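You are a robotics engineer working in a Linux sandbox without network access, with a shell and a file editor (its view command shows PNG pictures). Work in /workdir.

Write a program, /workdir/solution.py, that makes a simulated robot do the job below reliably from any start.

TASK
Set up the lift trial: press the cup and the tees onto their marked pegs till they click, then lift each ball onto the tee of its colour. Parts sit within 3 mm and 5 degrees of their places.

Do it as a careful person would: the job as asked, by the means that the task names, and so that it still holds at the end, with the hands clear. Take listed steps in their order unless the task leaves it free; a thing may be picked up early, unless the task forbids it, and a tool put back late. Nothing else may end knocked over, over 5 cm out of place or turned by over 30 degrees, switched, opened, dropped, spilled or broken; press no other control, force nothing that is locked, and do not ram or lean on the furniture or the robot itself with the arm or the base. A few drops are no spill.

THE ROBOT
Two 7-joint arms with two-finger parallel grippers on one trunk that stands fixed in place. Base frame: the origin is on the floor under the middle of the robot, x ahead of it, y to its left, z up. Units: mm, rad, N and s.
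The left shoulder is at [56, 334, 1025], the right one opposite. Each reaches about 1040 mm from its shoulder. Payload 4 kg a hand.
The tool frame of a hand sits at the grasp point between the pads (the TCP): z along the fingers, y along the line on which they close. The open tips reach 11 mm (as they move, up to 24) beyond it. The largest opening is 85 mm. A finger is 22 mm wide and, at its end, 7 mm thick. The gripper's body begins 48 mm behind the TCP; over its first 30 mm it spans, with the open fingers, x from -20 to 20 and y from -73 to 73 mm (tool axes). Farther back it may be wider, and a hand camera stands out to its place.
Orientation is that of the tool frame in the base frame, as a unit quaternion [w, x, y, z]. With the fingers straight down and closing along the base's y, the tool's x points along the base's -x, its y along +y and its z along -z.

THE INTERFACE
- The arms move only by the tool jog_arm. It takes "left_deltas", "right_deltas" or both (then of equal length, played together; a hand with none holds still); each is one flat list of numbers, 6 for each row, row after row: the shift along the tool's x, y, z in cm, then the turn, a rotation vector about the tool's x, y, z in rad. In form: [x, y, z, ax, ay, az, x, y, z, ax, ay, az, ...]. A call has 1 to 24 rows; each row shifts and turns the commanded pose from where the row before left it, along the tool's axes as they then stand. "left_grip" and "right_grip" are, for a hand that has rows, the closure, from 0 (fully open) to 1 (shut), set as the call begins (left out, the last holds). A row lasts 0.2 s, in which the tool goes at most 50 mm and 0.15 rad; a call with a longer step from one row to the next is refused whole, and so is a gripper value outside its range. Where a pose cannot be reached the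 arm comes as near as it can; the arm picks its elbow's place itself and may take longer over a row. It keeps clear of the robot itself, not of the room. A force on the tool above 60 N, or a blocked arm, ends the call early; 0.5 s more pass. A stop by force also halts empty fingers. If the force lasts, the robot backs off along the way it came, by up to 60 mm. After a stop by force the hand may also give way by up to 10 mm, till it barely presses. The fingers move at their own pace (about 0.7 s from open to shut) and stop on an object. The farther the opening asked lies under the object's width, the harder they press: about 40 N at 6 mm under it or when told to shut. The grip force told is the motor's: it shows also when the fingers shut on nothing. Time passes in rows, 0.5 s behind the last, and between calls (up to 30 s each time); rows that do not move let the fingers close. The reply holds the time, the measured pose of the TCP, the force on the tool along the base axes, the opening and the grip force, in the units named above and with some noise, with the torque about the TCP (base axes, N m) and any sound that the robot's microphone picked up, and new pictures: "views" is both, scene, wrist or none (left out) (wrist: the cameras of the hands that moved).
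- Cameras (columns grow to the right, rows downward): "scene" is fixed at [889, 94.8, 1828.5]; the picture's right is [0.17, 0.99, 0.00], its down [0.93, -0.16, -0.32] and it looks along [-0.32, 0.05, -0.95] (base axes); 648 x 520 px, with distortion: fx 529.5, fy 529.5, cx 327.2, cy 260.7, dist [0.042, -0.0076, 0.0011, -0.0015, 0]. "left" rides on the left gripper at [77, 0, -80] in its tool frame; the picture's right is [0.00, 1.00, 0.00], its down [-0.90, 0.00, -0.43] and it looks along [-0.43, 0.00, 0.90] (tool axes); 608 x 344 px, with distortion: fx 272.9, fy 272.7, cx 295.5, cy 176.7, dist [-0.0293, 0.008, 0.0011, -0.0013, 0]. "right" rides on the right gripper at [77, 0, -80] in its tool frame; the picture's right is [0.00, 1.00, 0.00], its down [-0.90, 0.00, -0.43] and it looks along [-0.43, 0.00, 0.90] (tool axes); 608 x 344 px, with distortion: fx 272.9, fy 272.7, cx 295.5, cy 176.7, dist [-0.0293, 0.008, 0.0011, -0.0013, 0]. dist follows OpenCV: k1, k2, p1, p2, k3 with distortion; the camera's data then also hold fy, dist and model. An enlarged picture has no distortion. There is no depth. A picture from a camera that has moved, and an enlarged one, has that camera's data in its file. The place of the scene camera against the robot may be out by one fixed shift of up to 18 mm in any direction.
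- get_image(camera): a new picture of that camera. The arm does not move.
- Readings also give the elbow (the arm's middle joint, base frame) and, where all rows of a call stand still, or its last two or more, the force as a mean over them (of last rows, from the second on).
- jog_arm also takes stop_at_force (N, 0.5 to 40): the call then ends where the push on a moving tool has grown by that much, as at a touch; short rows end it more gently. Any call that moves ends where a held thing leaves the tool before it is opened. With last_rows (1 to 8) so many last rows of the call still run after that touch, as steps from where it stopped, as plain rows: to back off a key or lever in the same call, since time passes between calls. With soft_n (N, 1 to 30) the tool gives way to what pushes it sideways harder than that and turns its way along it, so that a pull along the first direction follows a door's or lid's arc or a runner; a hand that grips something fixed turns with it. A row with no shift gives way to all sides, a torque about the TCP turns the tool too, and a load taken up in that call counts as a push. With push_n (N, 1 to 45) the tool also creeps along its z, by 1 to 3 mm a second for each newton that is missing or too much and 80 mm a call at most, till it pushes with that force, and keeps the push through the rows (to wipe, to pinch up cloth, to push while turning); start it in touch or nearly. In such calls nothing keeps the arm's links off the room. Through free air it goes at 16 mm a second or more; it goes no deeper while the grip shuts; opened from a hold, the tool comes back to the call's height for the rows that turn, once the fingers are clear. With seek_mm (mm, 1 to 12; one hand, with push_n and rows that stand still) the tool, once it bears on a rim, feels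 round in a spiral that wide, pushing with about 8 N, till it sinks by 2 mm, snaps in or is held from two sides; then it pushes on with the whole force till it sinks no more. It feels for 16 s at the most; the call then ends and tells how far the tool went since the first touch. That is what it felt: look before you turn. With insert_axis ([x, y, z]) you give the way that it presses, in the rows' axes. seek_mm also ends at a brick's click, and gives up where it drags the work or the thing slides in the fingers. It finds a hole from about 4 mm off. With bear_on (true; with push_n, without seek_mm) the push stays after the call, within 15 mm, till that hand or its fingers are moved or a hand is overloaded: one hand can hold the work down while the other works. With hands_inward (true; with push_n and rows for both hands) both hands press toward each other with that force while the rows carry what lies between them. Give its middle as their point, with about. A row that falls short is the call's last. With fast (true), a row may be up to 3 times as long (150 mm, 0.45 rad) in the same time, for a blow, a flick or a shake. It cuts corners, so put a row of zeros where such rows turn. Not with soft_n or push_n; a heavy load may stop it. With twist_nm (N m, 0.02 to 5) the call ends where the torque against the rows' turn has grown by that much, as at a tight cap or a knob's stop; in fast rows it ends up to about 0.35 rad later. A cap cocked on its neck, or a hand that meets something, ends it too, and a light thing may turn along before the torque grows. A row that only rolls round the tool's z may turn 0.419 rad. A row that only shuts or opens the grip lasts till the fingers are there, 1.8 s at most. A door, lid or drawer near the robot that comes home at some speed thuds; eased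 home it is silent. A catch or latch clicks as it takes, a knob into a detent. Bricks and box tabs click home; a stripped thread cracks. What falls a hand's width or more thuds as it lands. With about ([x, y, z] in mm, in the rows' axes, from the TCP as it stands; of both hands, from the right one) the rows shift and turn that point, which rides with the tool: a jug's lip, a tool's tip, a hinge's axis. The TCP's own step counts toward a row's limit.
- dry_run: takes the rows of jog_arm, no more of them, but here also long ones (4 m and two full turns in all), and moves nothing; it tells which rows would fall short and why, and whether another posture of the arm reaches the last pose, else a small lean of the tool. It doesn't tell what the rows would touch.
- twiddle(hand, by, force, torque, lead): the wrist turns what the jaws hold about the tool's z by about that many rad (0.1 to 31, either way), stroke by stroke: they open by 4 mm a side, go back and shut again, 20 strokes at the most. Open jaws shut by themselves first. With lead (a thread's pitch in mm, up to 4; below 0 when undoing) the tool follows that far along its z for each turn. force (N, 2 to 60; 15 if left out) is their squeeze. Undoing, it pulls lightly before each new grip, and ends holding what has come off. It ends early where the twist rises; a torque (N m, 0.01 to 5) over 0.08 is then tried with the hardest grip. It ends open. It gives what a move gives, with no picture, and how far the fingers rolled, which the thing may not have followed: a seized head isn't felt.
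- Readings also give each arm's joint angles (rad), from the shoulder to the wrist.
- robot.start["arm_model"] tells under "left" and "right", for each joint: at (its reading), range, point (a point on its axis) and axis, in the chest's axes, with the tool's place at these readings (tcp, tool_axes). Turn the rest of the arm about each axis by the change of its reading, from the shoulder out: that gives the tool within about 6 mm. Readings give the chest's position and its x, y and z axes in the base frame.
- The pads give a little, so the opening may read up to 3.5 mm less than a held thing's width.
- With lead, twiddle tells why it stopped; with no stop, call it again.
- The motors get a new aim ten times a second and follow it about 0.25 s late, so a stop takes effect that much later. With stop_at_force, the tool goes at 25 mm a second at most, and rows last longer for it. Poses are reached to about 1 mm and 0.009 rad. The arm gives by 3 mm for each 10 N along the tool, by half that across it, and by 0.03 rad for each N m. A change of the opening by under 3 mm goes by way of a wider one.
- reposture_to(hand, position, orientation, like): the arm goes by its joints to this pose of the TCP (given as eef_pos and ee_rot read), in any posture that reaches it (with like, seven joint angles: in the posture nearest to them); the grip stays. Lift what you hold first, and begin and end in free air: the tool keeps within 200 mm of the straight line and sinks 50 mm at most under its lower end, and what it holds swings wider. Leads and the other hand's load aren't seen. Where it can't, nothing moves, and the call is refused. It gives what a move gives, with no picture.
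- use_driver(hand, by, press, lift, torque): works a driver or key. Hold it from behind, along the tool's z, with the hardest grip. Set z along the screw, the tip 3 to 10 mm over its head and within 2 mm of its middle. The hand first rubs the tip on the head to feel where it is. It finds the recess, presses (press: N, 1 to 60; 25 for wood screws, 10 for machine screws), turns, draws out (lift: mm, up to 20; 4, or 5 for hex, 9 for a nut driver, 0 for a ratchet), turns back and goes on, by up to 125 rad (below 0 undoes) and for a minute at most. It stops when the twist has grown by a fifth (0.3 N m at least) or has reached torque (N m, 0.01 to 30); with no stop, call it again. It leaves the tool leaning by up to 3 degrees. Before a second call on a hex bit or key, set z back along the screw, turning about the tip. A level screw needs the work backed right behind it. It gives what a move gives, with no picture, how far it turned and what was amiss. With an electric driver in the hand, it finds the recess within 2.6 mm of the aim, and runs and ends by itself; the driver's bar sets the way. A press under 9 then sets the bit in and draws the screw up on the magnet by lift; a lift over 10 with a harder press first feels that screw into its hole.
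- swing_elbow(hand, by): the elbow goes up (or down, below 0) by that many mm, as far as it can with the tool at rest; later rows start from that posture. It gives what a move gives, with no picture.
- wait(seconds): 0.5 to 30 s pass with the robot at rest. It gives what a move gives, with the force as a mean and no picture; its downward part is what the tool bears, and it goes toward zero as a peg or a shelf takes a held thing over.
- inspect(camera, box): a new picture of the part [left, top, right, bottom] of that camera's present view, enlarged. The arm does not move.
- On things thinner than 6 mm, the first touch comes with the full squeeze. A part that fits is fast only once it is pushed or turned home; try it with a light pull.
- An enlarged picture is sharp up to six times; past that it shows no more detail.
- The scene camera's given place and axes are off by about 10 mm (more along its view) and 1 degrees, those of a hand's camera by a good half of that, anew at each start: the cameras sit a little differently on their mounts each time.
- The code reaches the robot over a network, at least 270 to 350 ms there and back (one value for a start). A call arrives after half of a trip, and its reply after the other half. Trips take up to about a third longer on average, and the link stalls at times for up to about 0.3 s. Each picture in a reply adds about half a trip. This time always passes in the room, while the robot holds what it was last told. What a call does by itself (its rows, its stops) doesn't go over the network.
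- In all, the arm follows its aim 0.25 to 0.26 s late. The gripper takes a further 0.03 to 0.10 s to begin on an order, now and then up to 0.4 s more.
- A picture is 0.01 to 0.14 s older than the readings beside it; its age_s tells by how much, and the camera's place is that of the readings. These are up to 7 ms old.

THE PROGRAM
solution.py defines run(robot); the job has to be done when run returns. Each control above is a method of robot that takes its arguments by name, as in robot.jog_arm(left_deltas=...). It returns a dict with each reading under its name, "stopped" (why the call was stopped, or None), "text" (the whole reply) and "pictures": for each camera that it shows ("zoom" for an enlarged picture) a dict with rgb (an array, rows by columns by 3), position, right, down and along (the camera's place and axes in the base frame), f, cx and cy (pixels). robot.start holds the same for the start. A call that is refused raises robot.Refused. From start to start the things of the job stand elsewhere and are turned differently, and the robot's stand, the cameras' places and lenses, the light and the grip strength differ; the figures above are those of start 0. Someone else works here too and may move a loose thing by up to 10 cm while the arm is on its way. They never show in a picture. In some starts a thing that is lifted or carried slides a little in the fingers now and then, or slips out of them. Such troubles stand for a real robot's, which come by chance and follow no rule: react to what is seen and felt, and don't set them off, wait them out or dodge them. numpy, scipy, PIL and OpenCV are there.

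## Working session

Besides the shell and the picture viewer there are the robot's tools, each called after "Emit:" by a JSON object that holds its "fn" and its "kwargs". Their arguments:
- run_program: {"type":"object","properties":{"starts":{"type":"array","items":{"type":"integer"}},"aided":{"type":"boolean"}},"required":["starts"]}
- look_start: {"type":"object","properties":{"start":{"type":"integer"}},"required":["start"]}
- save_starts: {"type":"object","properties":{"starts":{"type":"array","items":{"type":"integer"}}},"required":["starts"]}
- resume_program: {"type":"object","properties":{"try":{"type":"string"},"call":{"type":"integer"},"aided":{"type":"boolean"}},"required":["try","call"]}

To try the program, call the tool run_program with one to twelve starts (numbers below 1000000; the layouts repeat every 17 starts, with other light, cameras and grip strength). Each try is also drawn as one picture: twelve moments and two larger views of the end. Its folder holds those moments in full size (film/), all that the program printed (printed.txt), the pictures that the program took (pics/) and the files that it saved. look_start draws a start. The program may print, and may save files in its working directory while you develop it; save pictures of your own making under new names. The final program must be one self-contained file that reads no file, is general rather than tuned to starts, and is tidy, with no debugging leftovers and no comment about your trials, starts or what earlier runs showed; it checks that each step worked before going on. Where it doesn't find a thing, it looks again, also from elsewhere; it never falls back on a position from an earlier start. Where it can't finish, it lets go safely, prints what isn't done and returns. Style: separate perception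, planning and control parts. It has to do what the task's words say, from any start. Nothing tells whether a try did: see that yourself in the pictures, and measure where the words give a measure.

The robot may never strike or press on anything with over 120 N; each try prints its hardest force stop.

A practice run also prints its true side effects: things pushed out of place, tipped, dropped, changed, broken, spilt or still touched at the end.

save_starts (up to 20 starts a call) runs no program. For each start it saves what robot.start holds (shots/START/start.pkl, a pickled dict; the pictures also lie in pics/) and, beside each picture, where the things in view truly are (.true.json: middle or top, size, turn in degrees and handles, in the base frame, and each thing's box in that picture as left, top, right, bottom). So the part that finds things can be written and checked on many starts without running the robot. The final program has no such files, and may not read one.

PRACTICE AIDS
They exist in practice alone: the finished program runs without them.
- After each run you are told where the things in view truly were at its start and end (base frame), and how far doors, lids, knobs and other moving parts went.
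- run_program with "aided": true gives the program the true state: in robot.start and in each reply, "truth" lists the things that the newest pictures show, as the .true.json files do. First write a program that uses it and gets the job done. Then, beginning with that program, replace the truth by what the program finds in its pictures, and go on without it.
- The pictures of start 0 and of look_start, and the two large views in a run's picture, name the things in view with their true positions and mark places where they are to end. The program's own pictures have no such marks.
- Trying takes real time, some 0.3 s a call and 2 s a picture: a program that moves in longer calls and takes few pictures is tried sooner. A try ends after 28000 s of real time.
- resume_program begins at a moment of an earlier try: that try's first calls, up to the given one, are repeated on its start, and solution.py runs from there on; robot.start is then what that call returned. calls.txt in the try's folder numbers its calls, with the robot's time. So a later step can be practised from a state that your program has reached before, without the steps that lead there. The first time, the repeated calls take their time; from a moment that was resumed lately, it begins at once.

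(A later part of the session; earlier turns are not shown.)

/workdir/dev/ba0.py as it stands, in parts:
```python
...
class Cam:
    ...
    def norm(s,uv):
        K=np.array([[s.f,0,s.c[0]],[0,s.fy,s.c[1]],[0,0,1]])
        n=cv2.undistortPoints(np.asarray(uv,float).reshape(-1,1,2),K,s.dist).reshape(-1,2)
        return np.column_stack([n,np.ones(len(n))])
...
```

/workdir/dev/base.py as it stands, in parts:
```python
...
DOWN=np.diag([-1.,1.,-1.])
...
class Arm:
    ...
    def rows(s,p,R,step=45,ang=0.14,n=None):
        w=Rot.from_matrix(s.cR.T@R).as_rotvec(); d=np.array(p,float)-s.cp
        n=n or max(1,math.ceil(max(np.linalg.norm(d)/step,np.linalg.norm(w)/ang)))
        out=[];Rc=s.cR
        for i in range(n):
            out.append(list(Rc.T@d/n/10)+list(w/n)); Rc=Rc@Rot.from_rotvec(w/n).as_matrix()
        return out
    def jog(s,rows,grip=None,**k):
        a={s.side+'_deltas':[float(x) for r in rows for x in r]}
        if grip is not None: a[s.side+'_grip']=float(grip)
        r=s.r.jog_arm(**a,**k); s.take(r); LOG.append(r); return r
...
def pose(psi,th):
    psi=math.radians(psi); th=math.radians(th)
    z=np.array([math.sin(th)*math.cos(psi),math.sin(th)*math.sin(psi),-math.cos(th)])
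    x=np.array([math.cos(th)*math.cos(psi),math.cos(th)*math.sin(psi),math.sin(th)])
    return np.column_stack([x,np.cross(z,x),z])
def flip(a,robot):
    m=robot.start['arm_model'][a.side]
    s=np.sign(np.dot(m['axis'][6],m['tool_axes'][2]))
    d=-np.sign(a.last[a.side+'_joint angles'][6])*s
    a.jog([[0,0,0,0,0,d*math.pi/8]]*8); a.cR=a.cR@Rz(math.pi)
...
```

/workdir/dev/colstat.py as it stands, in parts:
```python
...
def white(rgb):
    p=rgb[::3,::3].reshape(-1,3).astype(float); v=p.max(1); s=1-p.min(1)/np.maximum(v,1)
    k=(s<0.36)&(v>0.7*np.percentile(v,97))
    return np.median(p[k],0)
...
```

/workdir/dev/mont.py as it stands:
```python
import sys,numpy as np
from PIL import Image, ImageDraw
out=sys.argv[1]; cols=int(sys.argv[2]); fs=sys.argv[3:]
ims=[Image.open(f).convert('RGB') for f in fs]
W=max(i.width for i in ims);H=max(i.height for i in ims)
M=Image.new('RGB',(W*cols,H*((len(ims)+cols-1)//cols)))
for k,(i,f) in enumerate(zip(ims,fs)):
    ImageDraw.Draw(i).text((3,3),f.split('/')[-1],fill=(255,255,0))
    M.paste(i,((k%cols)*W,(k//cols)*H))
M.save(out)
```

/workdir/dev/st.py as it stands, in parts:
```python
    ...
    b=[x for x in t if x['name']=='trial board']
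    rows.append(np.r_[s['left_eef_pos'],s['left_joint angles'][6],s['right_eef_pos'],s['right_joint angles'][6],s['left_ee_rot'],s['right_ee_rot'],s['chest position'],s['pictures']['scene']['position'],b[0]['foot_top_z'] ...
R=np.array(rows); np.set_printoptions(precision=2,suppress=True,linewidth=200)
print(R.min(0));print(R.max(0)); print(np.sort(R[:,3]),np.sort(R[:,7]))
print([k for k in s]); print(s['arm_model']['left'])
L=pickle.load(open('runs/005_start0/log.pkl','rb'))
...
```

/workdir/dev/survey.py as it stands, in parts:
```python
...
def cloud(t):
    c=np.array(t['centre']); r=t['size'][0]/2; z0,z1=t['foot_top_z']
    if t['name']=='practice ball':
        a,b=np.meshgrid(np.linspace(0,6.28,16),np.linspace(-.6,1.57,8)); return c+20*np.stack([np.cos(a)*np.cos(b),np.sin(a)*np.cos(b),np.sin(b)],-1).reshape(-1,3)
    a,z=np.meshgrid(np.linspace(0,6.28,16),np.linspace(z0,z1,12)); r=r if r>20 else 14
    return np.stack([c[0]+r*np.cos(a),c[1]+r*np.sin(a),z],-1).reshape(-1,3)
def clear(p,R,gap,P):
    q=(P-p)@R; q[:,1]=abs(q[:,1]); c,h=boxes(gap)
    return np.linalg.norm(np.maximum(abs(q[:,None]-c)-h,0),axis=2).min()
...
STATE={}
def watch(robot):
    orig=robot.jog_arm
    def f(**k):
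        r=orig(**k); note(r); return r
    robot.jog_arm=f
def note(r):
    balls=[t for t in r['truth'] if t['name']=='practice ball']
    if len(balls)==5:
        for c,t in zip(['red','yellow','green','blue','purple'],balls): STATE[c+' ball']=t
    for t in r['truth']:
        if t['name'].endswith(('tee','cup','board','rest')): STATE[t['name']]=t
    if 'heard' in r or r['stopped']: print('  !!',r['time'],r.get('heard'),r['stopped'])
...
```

View /workdir/v/m1.png

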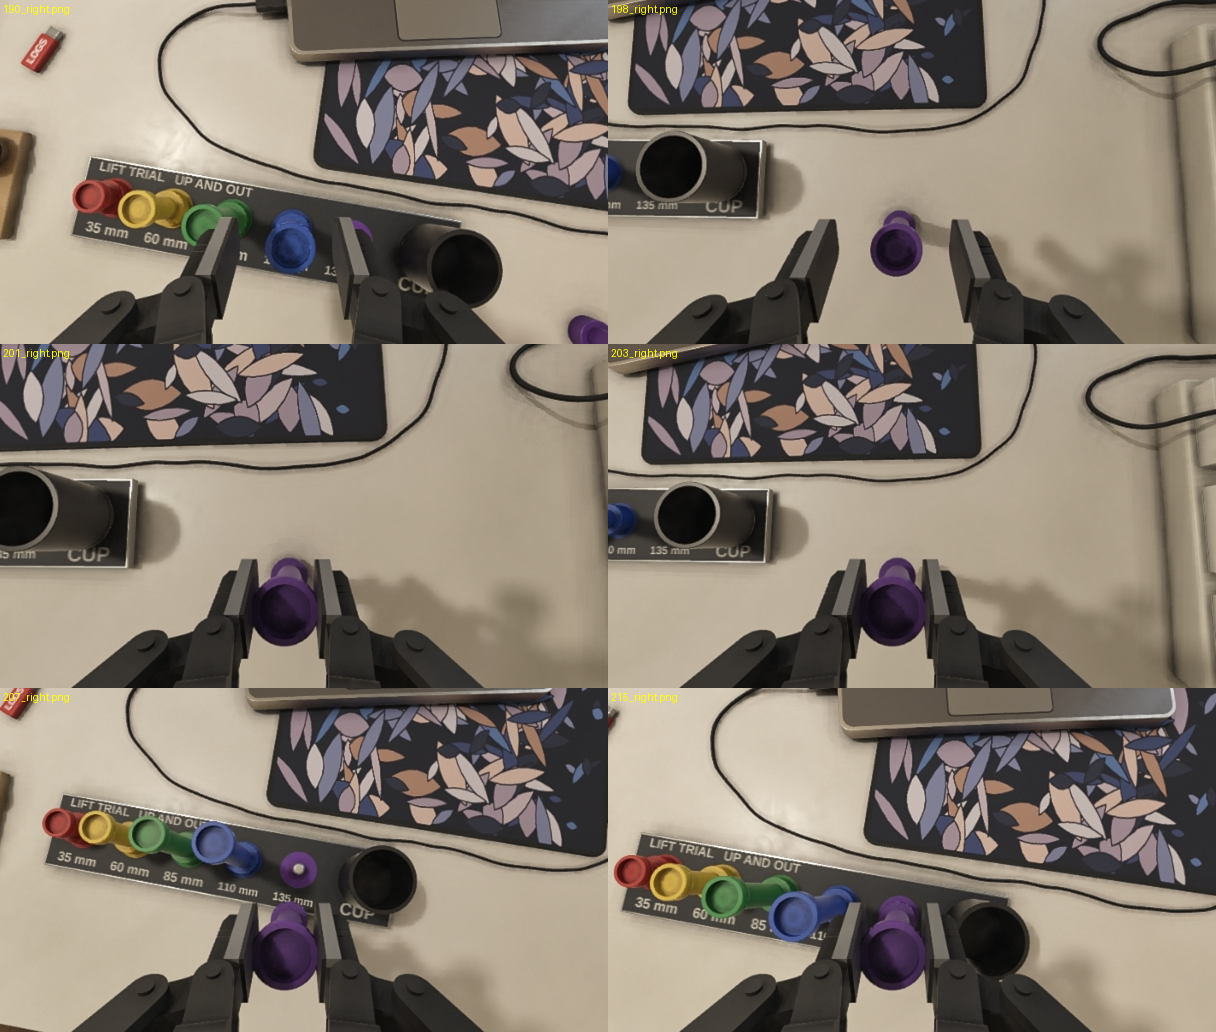

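```bash
cd /workdir; python3 dev/mont.py v/m1.png 2 runs/005_start0/pics/{113,119,121,128}_right.png runs/006_start0/pics/{233,239,244,251}_left.png
```

```text
(no output)
```

View /workdir/v/m1.png

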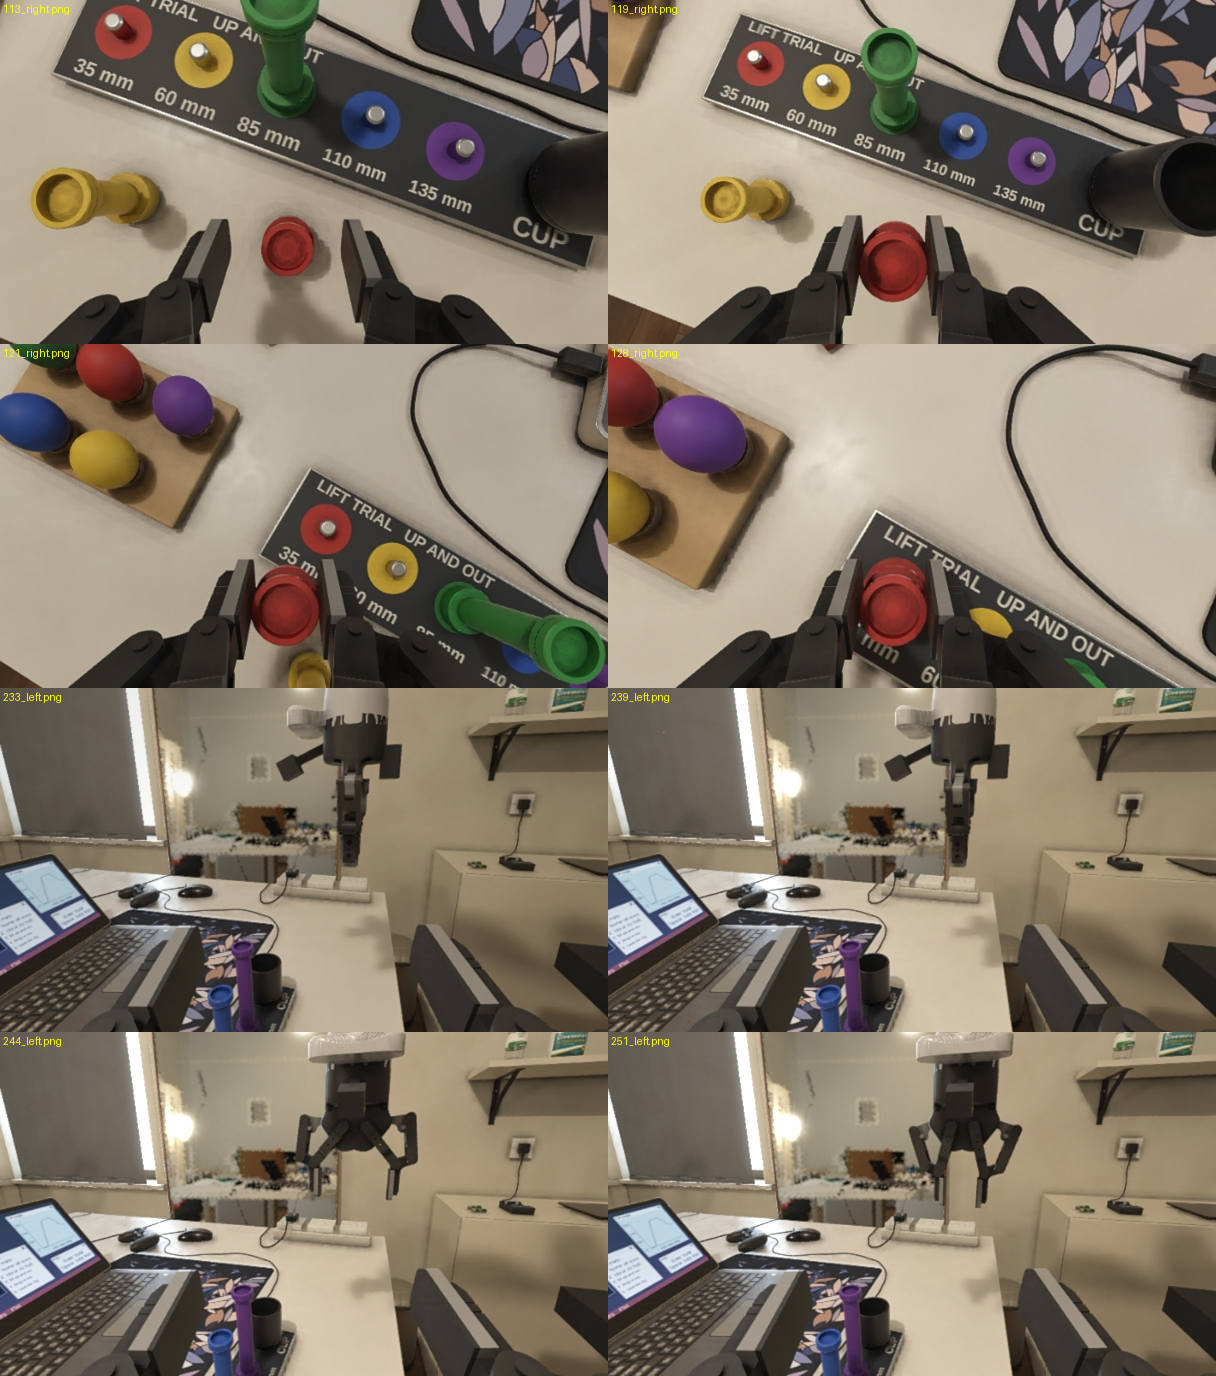

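```bash
cd /workdir; python3 dev/mont.py v/m1.png 2 runs/005_start0/pics/{059,066,069}_right.png runs/006_start0/pics/{267,272,274}_left.png
```

```text
(no output)
```

View /workdir/v/m1.png

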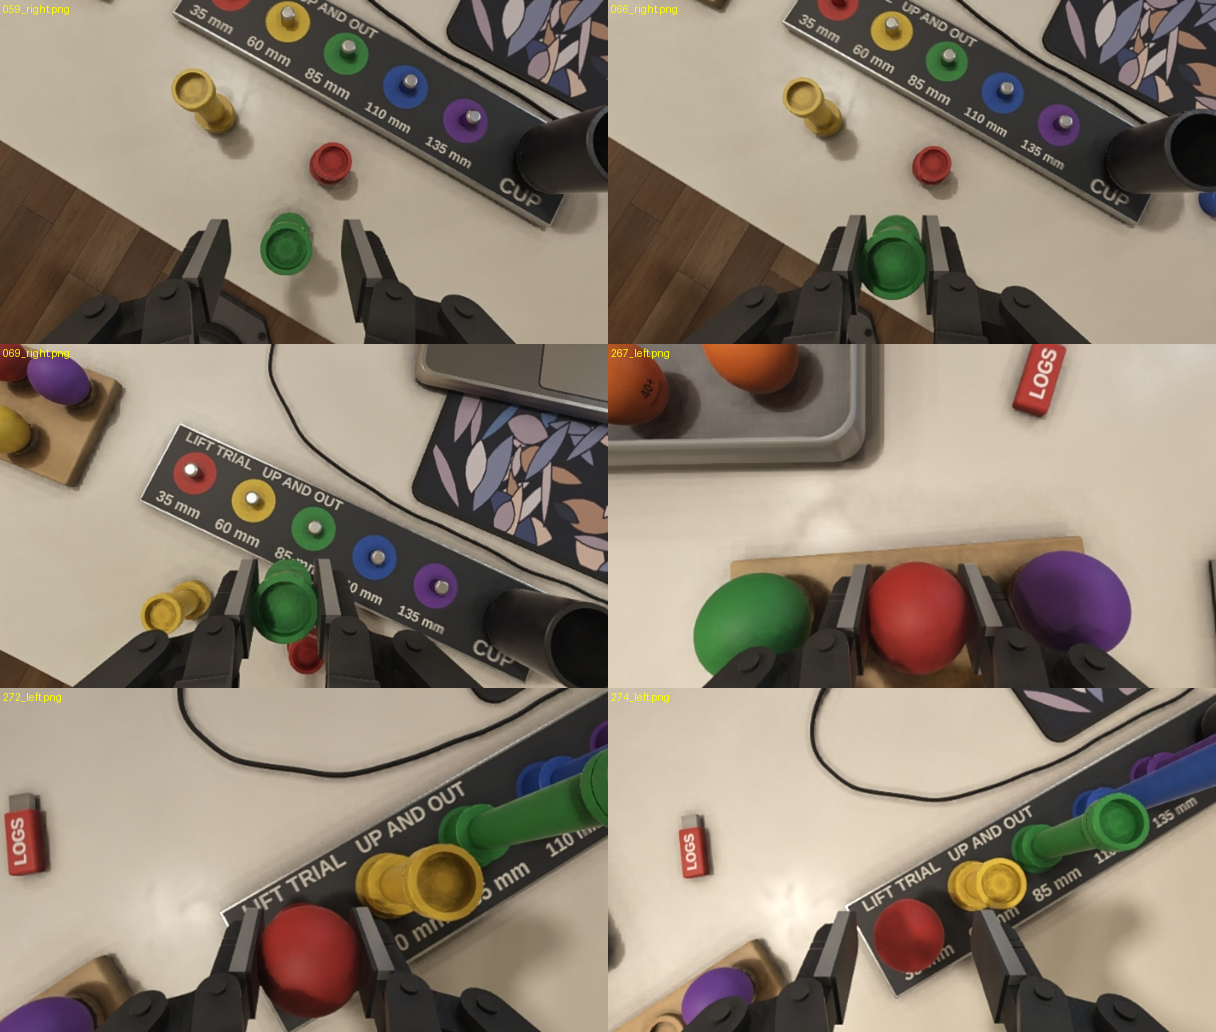

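```bash
cd /workdir; python3 dev/mont.py v/m1.png 2 runs/005_start0/pics/{009,016,018,024}_right.png
```

```text
(no output)
```

View /workdir/v/m1.png

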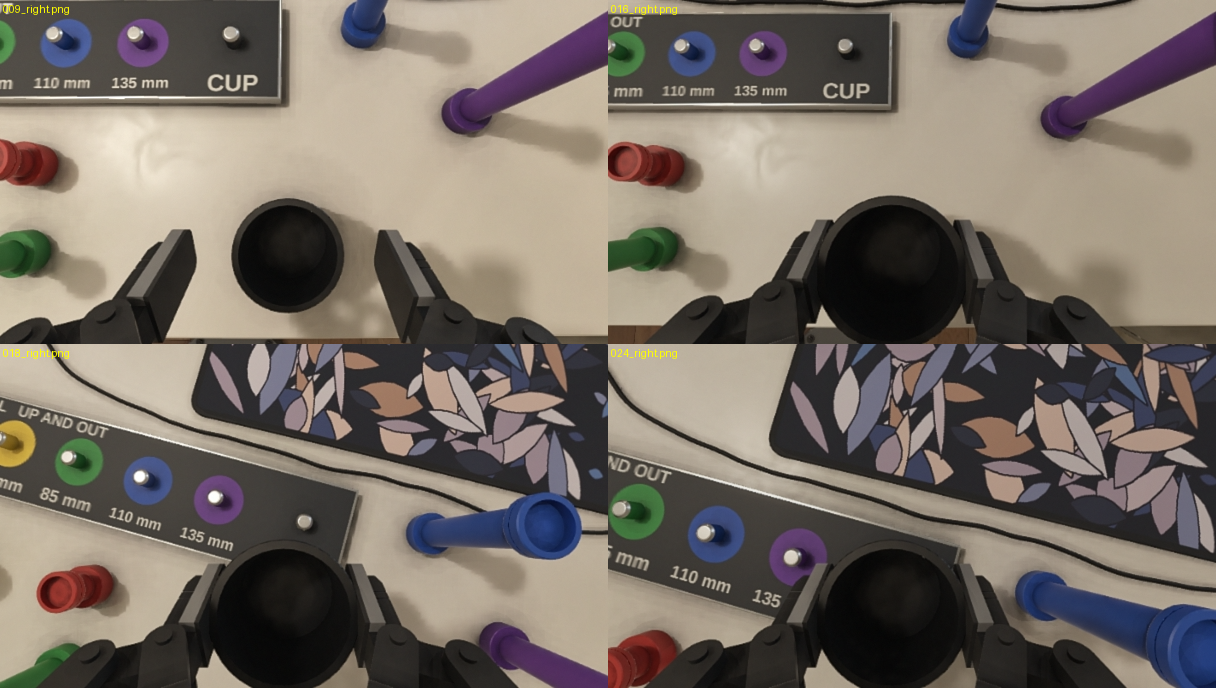

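```bash
cd /workdir; cat > dev/probe.py <<'E'
import sys,io,contextlib
def quiet(f,*a,**k):
    with contextlib.redirect_stdout(io.StringIO()): return f(*a,**k)
def run(robot):
    watch(robot); note(robot.start)
    a=Arm(robot,'right'); a.cR=DOWN; flip(a,robot)
    b=Arm(robot,'left'); b.cR=DOWN; flip(b,robot)
    quiet(mv,b,[500,450,1020],pose(0,30)); quiet(mv,a,[600,-200,950],pose(10,30))
    a.cp=a.p.copy(); a.cR=a.R.copy()
    for p,R in (([650,-200,800],pose(10,30)),([800,-100,760],pose(0,-30))):
        r=robot.dry_run(right_deltas=[float(x) for row in a.rows(p,R,n=4) for x in row]); print({k:v for k,v in r.items() if k!='truth'})
    bd=STATE['trial board']; y=math.radians(bd['yaw']); ex=np.array([math.cos(y),math.sin(y)])
    def others(n): return np.vstack([cloud(t) for k,t in STATE.items() if k!=n and k.endswith(('tee','cup','ball'))])
    for n,h,d in (('purple tee',35,[-60,60]),('blue tee',35,[-100,0]),('green tee',35,[0,-80]),('purple ball',25,[-100,-60]),('yellow ball',140,[0,-150])):
        ball=n.endswith('ball'); arm=b if ball else a
        if n=='purple ball':
            R=pose(0,30); c=np.array([*(np.array(bd['centre'][:2])+ex*150-[62,0]),760])
            quiet(mv,a,[*c[:2],950],R,grip=1); quiet(mv,a,c,R,tol=1)
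            r=a.jog([list(R.T@[0.3,0,0])+[0,0,0]]*14,stop_at_force=35); print('push',r['right_wrist_force'],a.p,STATE['trial board']['centre'],bd['centre'])
            quiet(mv,a,c); quiet(mv,a,[*c[:2],950]); quiet(mv,a,[500,-400,1020],pose(0,30))
        t=STATE[n]; c=np.array(t['centre']); H=t['size'][2]; w=40 if ball else 28
        p=c+[0,0,7 if ball else H/2+2]; R=quiet(pick_psi,arm,p,w+16,others(n))
        quiet(mv,arm,[*p[:2],950],R,grip=1-(w+16)/85); quiet(mv,arm,p+[0,0,40],R,tol=1); quiet(mv,arm,p,R,tol=1); arm.jog([[0]*6],grip=1)
        quiet(mv,arm,p+[0,0,h],R); 
        if n=='yellow ball': quiet(mv,arm,p+[0,-100,h],R)
        q=arm.p.copy()
        quiet(mv,arm,arm.p+[*d,0],R,grip=0.1,step=25); quiet(mv,arm,[*arm.p[:2],960]); r=robot.wait(seconds=1); r=robot.get_image(camera='scene'); note(r)
        print(n,'from',q,'to',STATE[n]['centre'],STATE[n]['tilt'],STATE[n]['yaw'])
        r=robot.wait(seconds=3); r=robot.get_image(camera='scene'); note(r); print('   later',STATE[n]['centre'])
E
(cat dev/base.py; sed -n '1,/^def run/p' dev/survey.py | head -n -1; cat dev/probe.py) > solution.py; python3 -c "import ast;ast.parse(open('solution.py').read())"
```

```text
(no output)
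```

Emit:
{"fn": "run_program", "kwargs": {"starts": [0], "aided": true}}

```text
start 0: the program ran to its end; ended at 145 s after 89 calls; force stops 0; side effects: none; picture: runs/009_start0/film.png
truly, at the start (base frame, mm): trial board middle [743.0, 7.0, 741.0], turned -90.0 degrees; practice ball middle [765.0, 347.0, 764.0], turned -177.0 degrees; practice ball middle [709.0, 314.0, 764.0], turned -177.0 degrees; practice ball middle [762.0, 407.0, 764.0], turned -177.0 degrees; practice ball middle [706.0, 374.0, 764.0], turned -177.0 degrees; practice ball middle [769.0, 287.0, 764.0], turned -177.0 degrees; red tee middle [655.0, 6.0, 748.0], turned -80.0 degrees; yellow tee middle [646.0, 111.0, 760.0], turned -110.0 degrees; green tee middle [591.0, 6.0, 773.0], turned -73.0 degrees; blue tee middle [764.0, -241.0, 785.0], turned -106.0 degrees; purple tee middle [696.0, -318.0, 798.0], turned -60.0 degrees; catch cup middle [602.0, -185.0, 763.0], turned -98.0 degrees
truly, at the end (base frame, mm): trial board middle [744.0, 7.0, 741.0], turned -90.0 degrees; practice ball middle [765.0, 348.0, 764.0], turned -177.0 degrees; practice ball middle [727.0, 337.0, 762.0], turned 166.0 degrees; practice ball middle [762.0, 408.0, 764.0], turned -177.0 degrees; practice ball middle [706.0, 374.0, 764.0], turned -179.0 degrees; practice ball middle [169.0, 19.0, 66.0], turned 45.0 degrees; red tee middle [655.0, 6.0, 748.0], turned -80.0 degrees; yellow tee middle [646.0, 111.0, 760.0], turned -110.0 degrees; green tee middle [591.0, 0.0, 773.0], turned -64.0 degrees; blue tee middle [763.0, -242.0, 785.0], turned -106.0 degrees; purple tee middle [691.0, -316.0, 798.0], turned -67.0 degrees; catch cup middle [602.0, -185.0, 763.0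], turned -98.0 degrees; gamepad plug middle [973.0, 39.0, 742.0], turned 13.0 degrees; usb stick middle [886.0, 275.0, 734.0], turned -110.0 degrees; ball rest middle [736.0, 346.0, 738.0], turned -87.0 degrees; gamepad cord middle [934.0, -240.0, 733.0]
truly, parts that move: space bar slides from 0 (shut) to 1 (open) mm: -0 at the start, -0 to -0 on the way, -0 at the end
{'stopped': None, 'text': 'every row is in reach', 'every row is in reach': '', 'pictures': {}}
{'stopped': None, 'text': 'right hand would fall short: row 3, 4 (row 3: the arm is stretched; short by 41.0 mm and 0.157 rad; no clear posture reaches the last pose from here)', 'right hand would fall short': 'row 3, 4 (row 3: the arm is stretched; short by 41.0 mm and 0.157 rad; no clear posture reaches the last pose from here)', 'pictures': {}}
purple tee from [ 694.7 -317.9  902.7] to [691.0, -316.0, 798.0] 0 -67.0
   later [691.0, -316.0, 798.0]
blue tee from [ 762.2 -241.8  875.7] to [763.0, -242.0, 785.0] 0 -106.0
   later [763.0, -242.0, 785.0]
green tee from [590.9   3.2 853.7] to [591.0, 0.0, 773.0] 0 -64.0
   later [591.0, 0.0, 773.0]
push [-4.8, 1.0, 10.5] [ 721.3 -140.7  767.1] [744.0, 7.0, 741.0] [743.0, 7.0, 741.0]
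purple ball from [769.2 289.8 794.2] to [169.0, 19.0, 66.0] 153 45.0
   later [169.0, 19.0, 66.0]
yellow ball from [711.2 213.  910.7] to [727.0, 337.0, 762.0] 166 166.0
   later [727.0, 337.0, 762.0]
```

```bash
mkdir -p /workdir/src; cd /workdir; cat > src/main.py <<'E'
"""Sets up the lift trial: clicks the cup and the tees onto their pegs, then puts each ball on its tee.

Lengths are in mm and in the robot's base frame unless said otherwise. A pose of a hand is
[x, y, z, heading, tilt]: the fingers close along a level line and lean by the tilt toward the
heading (both in degrees), and the hand's camera is on the heading's side.
"""
import copy
import itertools
import math

import cv2
import numpy as np
from numpy.linalg import norm
from scipy import ndimage
from scipy.optimize import least_squares
from scipy.spatial.transform import Rotation

# ======================================================================================
# The kit
# ======================================================================================

UP = np.array([0.0, 0.0, 1.0])
TEE_HEIGHTS = {"red": 35, "yellow": 60, "green": 85, "blue": 110, "purple": 135}
PEG_PLACES = {"red": 0, "yellow": 58, "green": 116, "blue": 174, "purple": 232, "black": 300}
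PEG_HEIGHT = 11.7
DISC_RADIUS = 19.0
FOOT_HEIGHT = 12
SEAT_DEPTH = 3.3  # how far a ball sinks into a tee's ring


def unit(vector):
    return vector / norm(vector)


def circle(axis, count=48):
    """Points on the unit circle round an axis."""
    side = unit(np.cross(axis, UP if abs(axis[2]) < 0.9 else (1.0, 0.0, 0.0)))
    angles = np.linspace(0, 2 * math.pi, count, endpoint=False)[:, None]
    return np.cos(angles) * side + np.sin(angles) * np.cross(axis, side)


def level_direction(heading):
    return np.array([math.cos(math.radians(heading)), math.sin(math.radians(heading)), 0.0])


def heading_of(vector):
    return math.degrees(math.atan2(vector[1], vector[0]))


class Body:
    """A rigid thing with an origin and an axis. The origin is None while its place is not known."""

    def __init__(self, name, colour):
        self.name, self.colour = name, colour
        self.origin, self.axis = None, UP
        self.placed = False  # whether it sits where the job wants it
        self.hint = None  # where to look first when it is lost

    def at(self, origin, axis=UP):
        twin = copy.copy(self)
        twin.origin, twin.axis = origin, axis
        return twin

    def moved(self, turn, shift):
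        return self.at(turn @ self.origin + shift, turn @ self.axis)

    def take_place_of(self, twin):
        self.origin, self.axis = twin.origin, twin.axis

    def lose(self):
        self.hint, self.origin, self.placed = self.middle, None, False

    @property
    def upright(self):
        return self.axis[2] > 0.97


class Stack(Body):
    """Cylinders (radius, from, to) along the axis; the origin is the middle of the underside."""

    def __init__(self, name, colour, cylinders, grip_depth=0.0):
        super().__init__(name, colour)
        self.cylinders = cylinders
        self.height = cylinders[-1][2]
        self.width = 2 * cylinders[-1][0]
        self.radius = max(radius for radius, _, _ in cylinders)
        self.grip_depth = grip_depth

    @property
    def middle(self):
        return self.origin + self.axis * self.height / 2

    @property
    def foot(self):
        """The point of its support that it rests on."""
        return self.origin if self.upright else np.array([*self.middle[:2], self.surface()[:, 2].min()])

    @property
    def grip_point(self):
        return self.origin + self.axis * (self.height - self.grip_depth)

    @property
    def fingertip_floor(self):
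        """The height that the fingertips have to stay above."""
        return self.origin[2] + FOOT_HEIGHT if self.upright else self.grip_point[2] - self.width / 2

    def solids(self, _eye):
        ring = circle(self.axis)
        return [np.vstack([self.origin + radius * ring + self.axis * end for end in ends])
                for radius, *ends in self.cylinders]

    def surface(self):
        ring = circle(self.axis, 20)
        return np.vstack([self.origin + radius * ring + self.axis * level
                          for radius, low, high in self.cylinders
                          for level in np.linspace(low, high, 2 + int((high - low) / 10))])

    def distance(self, points):
        along = (points - self.origin) @ self.axis
        off = norm(points - self.origin - along[:, None] * self.axis, axis=1)
        return np.min([np.hypot(np.maximum(off - radius, 0), along - np.clip(along, low, high))
                       for radius, low, high in self.cylinders], axis=0)


class Ball(Body):
    """A ball; the origin is its middle."""

    radius = 20.0
    width = height = 2 * radius

    @property
    def middle(self):
        return self.origin

    grip_point = middle

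    @property
    def foot(self):
        return self.origin - self.radius * UP

    @property
    def fingertip_floor(self):
        return self.foot[2]

    def solids(self, eye):
        sight = self.origin - eye
        share = min(self.radius ** 2 / (sight @ sight), 1.0)
        return [self.origin - share * sight + self.radius * math.sqrt(1 - share) * circle(unit(sight))]

    def surface(self):
        ring = circle(UP, 20)
        return np.vstack([self.origin + self.radius * (math.cos(angle) * ring + math.sin(angle) * UP)
                          for angle in np.linspace(-math.pi / 2, math.pi / 2, 11)])

    def distance(self, points):
        return norm(points - self.origin, axis=1) - self.radius


class Board(Body):
    """The trial board; the origin is the foot of the red peg and the axis runs along the pegs."""

    along, across, thickness = (-35, 335), (-44, 37), 11.3

    def point(self, along, across=0.0, up=0.0):
        return self.origin + along * self.axis + across * np.cross(UP, self.axis) + up * UP

    def peg(self, colour):
        return self.point(PEG_PLACES[colour])

    @property
    def middle(self):
        return self.point(np.mean(self.along))

    def lies_under(self, point):
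        along, across = np.array([self.axis, np.cross(UP, self.axis)]) @ (point - self.origin)
        return self.along[0] < along < self.along[1] and self.across[0] < across < self.across[1]

    def solids(self, _eye):
        corners = itertools.product(self.along, self.across, (-self.thickness, 0))
        return [np.array([self.point(*corner) for corner in corners])]

    def surface(self):
        along, across = np.meshgrid(np.linspace(*self.along, 47), np.linspace(*self.across, 9))
        pegs = [self.peg(colour) + PEG_HEIGHT * UP + 6 * circle(UP, 8) for colour in PEG_PLACES]
        return np.vstack([self.point(along.reshape(-1, 1), across.reshape(-1, 1)), *pegs])


def make_tee(colour):
    top = TEE_HEIGHTS[colour]
    cylinders = [(16, 0, FOOT_HEIGHT), (10, FOOT_HEIGHT, top - 7), (14, top - 7, top)]
    return Stack(f"{colour} tee", colour, cylinders, grip_depth=3.5)


def make_cup():
    return Stack("cup", "black", [(20, 0, FOOT_HEIGHT), (28, FOOT_HEIGHT, 66)], grip_depth=13)


# ======================================================================================
# Perception: pictures, the outlines of the kit in them, and what is known of the table
# ======================================================================================

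# Middle of the hue, half its range (degrees) and least saturation, with the table taken as white.
HUES = {"red": (358, 14, 0.38), "yellow": (55, 16.5, 0.42), "green": (125, 38, 0.22),
        "blue": (224, 19, 0.32), "purple": (275, 27, 0.25)}
BENCH = ((400, 1000), (-650, 650))  # x and y of the part of the room that the hands can serve
USUAL_TABLE_HEIGHT = 730.0  # where the search for the board begins; its height is then measured

# How far a fit is expected to shift (x, y, z) and turn (about x, y, z, in rad) what it fits.
FIXED = (0, 0, 0, 0, 0, 0)
SLIDING = (20, 20, 0, 0, 0, 0.1)
LEVEL = (30, 30, 30, 0, 0, 0.1)
STANDING = (20, 20, 0.3, 0, 0, 0)
LYING = (20, 20, 4, 0.1, 0.1, 0.4)
ROLLING = (20, 20, 10, 0, 0, 0)
IN_HAND = (4, 0.5, 2, 0.005, 0.05, 0.005)

GOOD_MATCH, FAIR_MATCH, NO_MATCH = 0.75, 0.55, 0.25  # shares of an outline that lie on edges
LEAST_OUTLINE = 14  # points of an outline that must be in view to judge it


class Camera:
    """What is learnt about one camera: the error of its mount and the colour of the table in it."""

    def __init__(self, name):
        self.name = name
        self.on_hand = name != "scene"
        self.mount = np.zeros(6)  # shift and rotation vector, in the camera's axes
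        self.mount_slack = np.repeat((6, 0.01) if self.on_hand else (15, 0.02), 3)
        self.whites = []

    def learn_white(self, rgb):
        pixels = rgb[::4, ::4].reshape(-1, 3).astype(float)
        high, low = pixels.max(axis=1), pixels.min(axis=1)
        table = (low > 0.64 * high) & (high > 0.7 * np.percentile(high, 97))
        if table.mean() > 0.1 or not self.whites:
            self.whites.append(np.median(pixels[table] if table.any() else pixels, axis=0))
        return np.median(self.whites, axis=0)


class Patch:
    """The picture of one convex solid: a convex polygon that knows its corners in space."""

    def __init__(self, view, points):
        pixels = view.project(points)
        order = cv2.convexHull(pixels.astype(np.float32), returnPoints=False)[:, 0]
        self.points, self.pixels = points[order], pixels[order]
        sides = np.roll(self.pixels, -1, axis=0) - self.pixels
        self.lengths = np.maximum(norm(sides, axis=1), 1e-9)
        self.normals = sides[:, ::-1] * (1, -1) / self.lengths[:, None]
        self.offsets = (self.normals * self.pixels).sum(axis=1)
        self.box = pixels.min(axis=0), pixels.max(axis=0)
        self.range = norm(points.mean(axis=0) - view.eye)
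        self.top = points[:, 2].max()

    def covers(self, pixels, margin):
        boxed = ((pixels > self.box[0] - margin) & (pixels < self.box[1] + margin)).all(axis=1)
        if boxed.any():
            boxed &= (pixels @ self.normals.T - self.offsets).max(axis=1) < margin
        return boxed

    def rim(self):
        """Points in space that lie two pixels apart round the patch, and the normals there."""
        ends = np.cumsum(self.lengths)
        marks = np.linspace(0, ends[-1], int(np.clip(ends[-1] / 2, 8, 400)), endpoint=False)
        side = np.searchsorted(ends, marks, side="right")
        to_go = ((ends[side] - marks) / self.lengths[side])[:, None]
        points = to_go * self.points[side] + (1 - to_go) * np.roll(self.points, -1, axis=0)[side]
        return points, self.normals[side]


class View:
    """One picture, with its camera's geometry and the parts of the robot that may be in it."""

    def __init__(self, picture, camera, robot_solids):
        self.camera, self.robot_solids = camera, robot_solids
        self.told_eye = np.array(picture["position"], float)
        told_axes = np.column_stack([picture["right"], picture["down"], picture["along"]])
        self.told_axes = Rotation.from_matrix(told_axes).as_matrix()
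        self.focal = np.array([picture["f"], picture.get("fy", picture["f"])], float)
        self.centre = np.array([picture["cx"], picture["cy"]], float)
        self.distortion = np.array(picture.get("dist", np.zeros(5)), float)
        self.size = np.array(picture["rgb"].shape[1::-1])
        balanced = (picture["rgb"] / camera.learn_white(picture["rgb"])).astype(np.float32)
        hsv = cv2.cvtColor(cv2.GaussianBlur(balanced, (0, 0), 0.6), cv2.COLOR_RGB2HSV)
        self.hue, self.saturation, self.value = cv2.split(hsv)
        self.layers, self.known_patches = {}, {}

    # Geometry

    @property
    def eye(self):
        return self.told_eye + self.told_axes @ self.camera.mount[:3]

    @property
    def axes(self):
        return self.told_axes @ cv2.Rodrigues(self.camera.mount[3:])[0]

    def depth(self, points):
        return (points - self.eye) @ self.axes[:, 2]

    def project(self, points):
        local = (points - self.eye) @ self.axes
        flat = local[:, :2] / np.maximum(local[:, 2:], 1.0)
        k1, k2, p1, p2, k3 = self.distortion
        x, y = np.clip(flat, -1.5, 1.5).T
        r2 = x * x + y * y
        skew = np.column_stack([2 * p1 * x * y + p2 * (r2 + 2 * x * x), 2 * p2 * x * y + p1 * (r2 + 2 * y * y)])
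        return (flat * (1 + r2 * (k1 + r2 * (k2 + r2 * k3)))[:, None] + skew) * self.focal + self.centre

    def cast(self, pixels, height):
        """Where the rays through these pixels meet the level plane at that height."""
        flat = ((pixels - self.centre) / self.focal).reshape(-1, 1, 2)
        flat = cv2.undistortPoints(flat, np.eye(3), self.distortion)[:, 0]
        rays = np.column_stack([flat, np.ones(len(flat))]) @ self.axes.T
        return self.eye + rays * (height - self.eye[2]) / np.minimum(rays[:, 2:], -0.05)

    def shows(self, pixels, border=3):
        return ((pixels > border) & (pixels < self.size - 1 - border)).all(axis=1)

    def patches(self, body=None):
        """The patches of a body, or of the robot if none is given."""
        key = (self.camera.mount.tobytes(), body and (body.name, body.origin.tobytes(), body.axis.tobytes()))
        if key not in self.known_patches:
            solids = body.solids(self.eye) if body else self.robot_solids
            self.known_patches[key] = [Patch(self, solid) for solid in solids if self.depth(solid).min() > 5]
        return self.known_patches[key]

    # Colour

    def layer(self, colour):
        """Where the picture has this colour (0 or 1), and how strong the colour is there."""
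        if colour not in self.layers:
            if colour == "black":
                member = (self.value < 0.45) & ((self.saturation < 0.35) | (self.value < 0.15))
                tone = -np.minimum(self.value, 0.8)
            else:
                middle, spread, least = HUES[colour]
                near = abs((self.hue - middle + 180) % 360 - 180) < spread
                member = near & (self.saturation > least) & (self.value > 0.1)
                tone = near * self.saturation * self.value
            self.layers[colour] = member.astype(np.uint8), tone
        return self.layers[colour]

    def blobs(self, colour, least_width, height, others):
        """The pixels of each blot of a colour on the bench that the known bodies do not explain."""
        mask = self.layer(colour)[0].copy()
        alike = [patch for other in others if other.colour == colour for patch in self.patches(other)]
        for patch in alike + (self.patches() if colour == "black" else []):
            cv2.fillConvexPoly(mask, np.clip(patch.pixels, -5000, 5000).round().astype(np.int32), 0)
        span = max(3, round(0.4 * least_width * self.focal[0] / max(self.eye[2] - height, 100)))
        mask = cv2.morphologyEx(mask, cv2.MORPH_OPEN, cv2.getStructuringElement(cv2.MORPH_ELLIPSE, (span, span)))
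        count, labels, stats, centres = cv2.connectedComponentsWithStats(mask)
        return [np.argwhere(labels == label)[:, ::-1].astype(float) for label in range(1, count)
                if stats[label, cv2.CC_STAT_AREA] > 2 * span ** 2
                and on_bench(self.cast(centres[label], height)[0])]

    def is_bare(self, points):
        pixels = self.project(points)
        columns, rows = pixels.round().astype(int).T
        return self.shows(pixels).all() and ((self.value[rows, columns] > 0.55)
                                             & (self.saturation[rows, columns] < 0.25)).all()

    # Outlines

    def outline(self, body):
        """Points in space that make up the body's outline, with the outward normals in the picture."""
        patches = self.patches(body)
        points, normals = [np.empty((0, 3))], [np.empty((0, 2))]
        for patch in patches:
            rim, outward = patch.rim()
            pixels = self.project(rim)
            keep = self.shows(pixels)
            for other in patches:
                if other is not patch:
                    keep &= ~other.covers(pixels, 0.5)
            points.append(rim[keep])
            normals.append(outward[keep])
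        return np.vstack(points), np.vstack(normals)

    def hides(self, body, points, pixels, others):
        """Which of the body's points are behind something, or in front of something of its own colour."""
        hidden = ~self.shows(pixels)
        ranges = norm(points - self.eye, axis=1)
        for patch in self.patches():
            hidden |= patch.covers(pixels, 3) & ((patch.range < ranges + 40) | (body.colour == "black"))
        for other in others:
            for patch in self.patches(other):
                in_front = (patch.range < ranges) & (patch.top > points[:, 2] + 1)
                hidden |= patch.covers(pixels, 2) & (in_front | (other.colour == body.colour))
        return hidden

    def edges(self, body, others, reach):
        """The outline's points that are in view, their normals, and how many pixels farther out the
        picture has an edge of the body's colour (NaN where there is none within reach, in mm)."""
        points, normals = self.outline(body)
        pixels = self.project(points)
        seen = ~self.hides(body, points, pixels, others)
        points, normals, pixels = points[seen], normals[seen], pixels[seen]
        if not len(points):
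            return points, normals, np.empty(0)
        span = max(3.0, reach * self.scale(points).mean())
        steps = np.arange(-span - 2.5, span + 2.75, 0.5)
        probes = (pixels[:, None] + normals[:, None] * steps[:, None]).T[::-1]
        member, tone = (ndimage.map_coordinates(image, probes, np.float32, order=1, mode="nearest").T
                        for image in self.layer(body.colour))
        fall = -ndimage.gaussian_filter1d(tone, 2, order=1)[:, 5:-5]
        fall *= (member[:, :-10] > 0.5) & (member[:, 10:] < 0.5)
        steps = steps[5:-5]
        offsets = steps[np.argmax(fall / (1 + (steps / span) ** 2), axis=1)]
        false = self.hides(body, points, pixels + normals * offsets[:, None], others)
        return points, normals, np.where((fall.max(axis=1) > 0) & ~false, offsets, np.nan)

    def scale(self, points):
        """Pixels to a millimetre at these points."""
        return self.focal[0] / self.depth(points)


def on_bench(point):
    return all(low < value < high for value, (low, high) in zip(point, BENCH))


class World:
    """What is known about the board and the things of the job, and how pictures bring it up to date."""

    def __init__(self):
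        self.board = Board("board", "black")
        self.discs = [Stack(f"{colour} disc", colour, [(DISC_RADIUS, 0, 0)]) for colour in TEE_HEIGHTS]
        self.tees = {colour: make_tee(colour) for colour in TEE_HEIGHTS}
        self.parts = [make_cup(), *self.tees.values()]
        self.balls = [Ball(f"{colour} ball", colour) for colour in TEE_HEIGHTS]
        self.things = self.balls + self.parts
        self.table = USUAL_TABLE_HEIGHT
        self.overview = None  # a scene picture with the arms out of the way

    # What is where

    def goal(self, thing):
        """Where the thing's foot belongs."""
        rise = TEE_HEIGHTS[thing.colour] - SEAT_DEPTH if isinstance(thing, Ball) else 0
        return self.board.peg(thing.colour) + rise * UP

    def at_goal(self, thing):
        return thing.at(self.goal(thing) + (thing.radius * UP if isinstance(thing, Ball) else 0))

    def is_at_goal(self, thing, within=4):
        return thing.upright and norm(thing.foot - self.goal(thing)) < within

    def floor(self, point):
        return self.board.origin[2] if self.board.lies_under(point) else self.table

    def others(self, body):
        return [other for other in (self.board, *self.discs, *self.things)
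                if other.origin is not None and other.name != body.name]

    def marks(self):
        """The coloured bodies that move with the board."""
        return self.discs + [thing for thing in self.things if thing.placed and thing.colour != "black"]

    def put_board(self, origin, axis):
        self.board.origin, self.board.axis = origin, axis
        self.table = origin[2] - self.board.thickness
        for disc in self.discs:
            disc.origin = self.board.peg(disc.colour)
        for thing in self.things:
            if thing.placed:
                thing.take_place_of(self.at_goal(thing))

    def free_spots(self, near, radius):
        """Bare places on the table, the nearest first."""
        steps = np.arange(-270, 271, 30)
        spots = [np.array([near[0] + dx, near[1] + dy, self.table]) for dx in steps for dy in steps]
        pattern = np.vstack([share * radius * circle(UP, 12) for share in (0.3, 0.65, 1)])
        spots = [spot for spot in spots if on_bench(spot) and self.overview.is_bare(spot + pattern)]
        return sorted(spots, key=lambda spot: norm(spot - near))

    # Fitting outlines to edges

    def match(self, bodies, views, lenience=1.0):
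        """The share of the bodies' visible outline that lies on edges; None if too little is in view."""
        shares = []
        for body, view in itertools.product(bodies, views):
            points, _, offsets = view.edges(body, self.others(body), 3 * lenience)
            tolerance = lenience * (1 + 0.7 * view.scale(points))
            shares.extend(np.nan_to_num(np.exp(-0.5 * (offsets / tolerance) ** 2)))
        return np.mean(shares) if len(shares) >= LEAST_OUTLINE else None

    def fit(self, bodies, views, slack, pivot, axes=np.eye(3), cameras=(), reaches=(10, 4, 2)):
        """The turn and shift that lay the bodies' outlines on the edges; corrects the cameras' mounts too."""

        def apply(guess):
            for camera, mount in zip(cameras, guess[6:].reshape(-1, 6)):
                camera.mount = mount * camera.mount_slack
            change = guess[:6] * slack
            turn = cv2.Rodrigues(axes @ change[3:])[0]
            return turn, pivot - turn @ pivot + axes @ change[:3]

        def misfits(guess, sightings, width):
            turn, shift = apply(guess)
            errors = np.concatenate([((view.project(points @ turn.T + shift) - pixels) * normals).sum(axis=1)
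                                     for view, points, normals, pixels in sightings])
            return np.concatenate([width * np.sign(errors) * np.sqrt(np.log1p((errors / width) ** 2)), guess])

        guess = np.concatenate([np.zeros(6), *(camera.mount / camera.mount_slack for camera in cameras)])
        for reach in reaches:
            turn, shift = apply(guess)
            sightings = []
            for view in views:
                found = [view.edges(body.moved(turn, shift), self.others(body), reach) for body in bodies]
                points, normals, offsets = (np.concatenate(column) for column in zip(*found))
                hit = np.isfinite(offsets)
                pixels = view.project(points[hit]) + normals[hit] * offsets[hit, None]
                sightings.append((view, (points[hit] - shift) @ turn, normals[hit], pixels))
            guess = least_squares(misfits, guess, args=(sightings, 0.4 * reach), ftol=1e-4, max_nfev=12).x
        return apply(guess)

    def settled(self, thing, views):
        """A copy of a loose thing, fitted to the pictures as it rests on what is under it."""
        if isinstance(thing, Ball):
            slack = ROLLING
        elif thing.upright:
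            thing, slack = thing.at(np.array([*thing.origin[:2], self.floor(thing.origin)])), STANDING
        else:
            slack = LYING
        return thing.moved(*self.fit([thing], views, slack, thing.middle))

    # The board

    def spot_board(self, view):
        """A rough place of the board from a row of coloured blots at the pegs' spacing, or None."""
        spots = []
        for colour in TEE_HEIGHTS:
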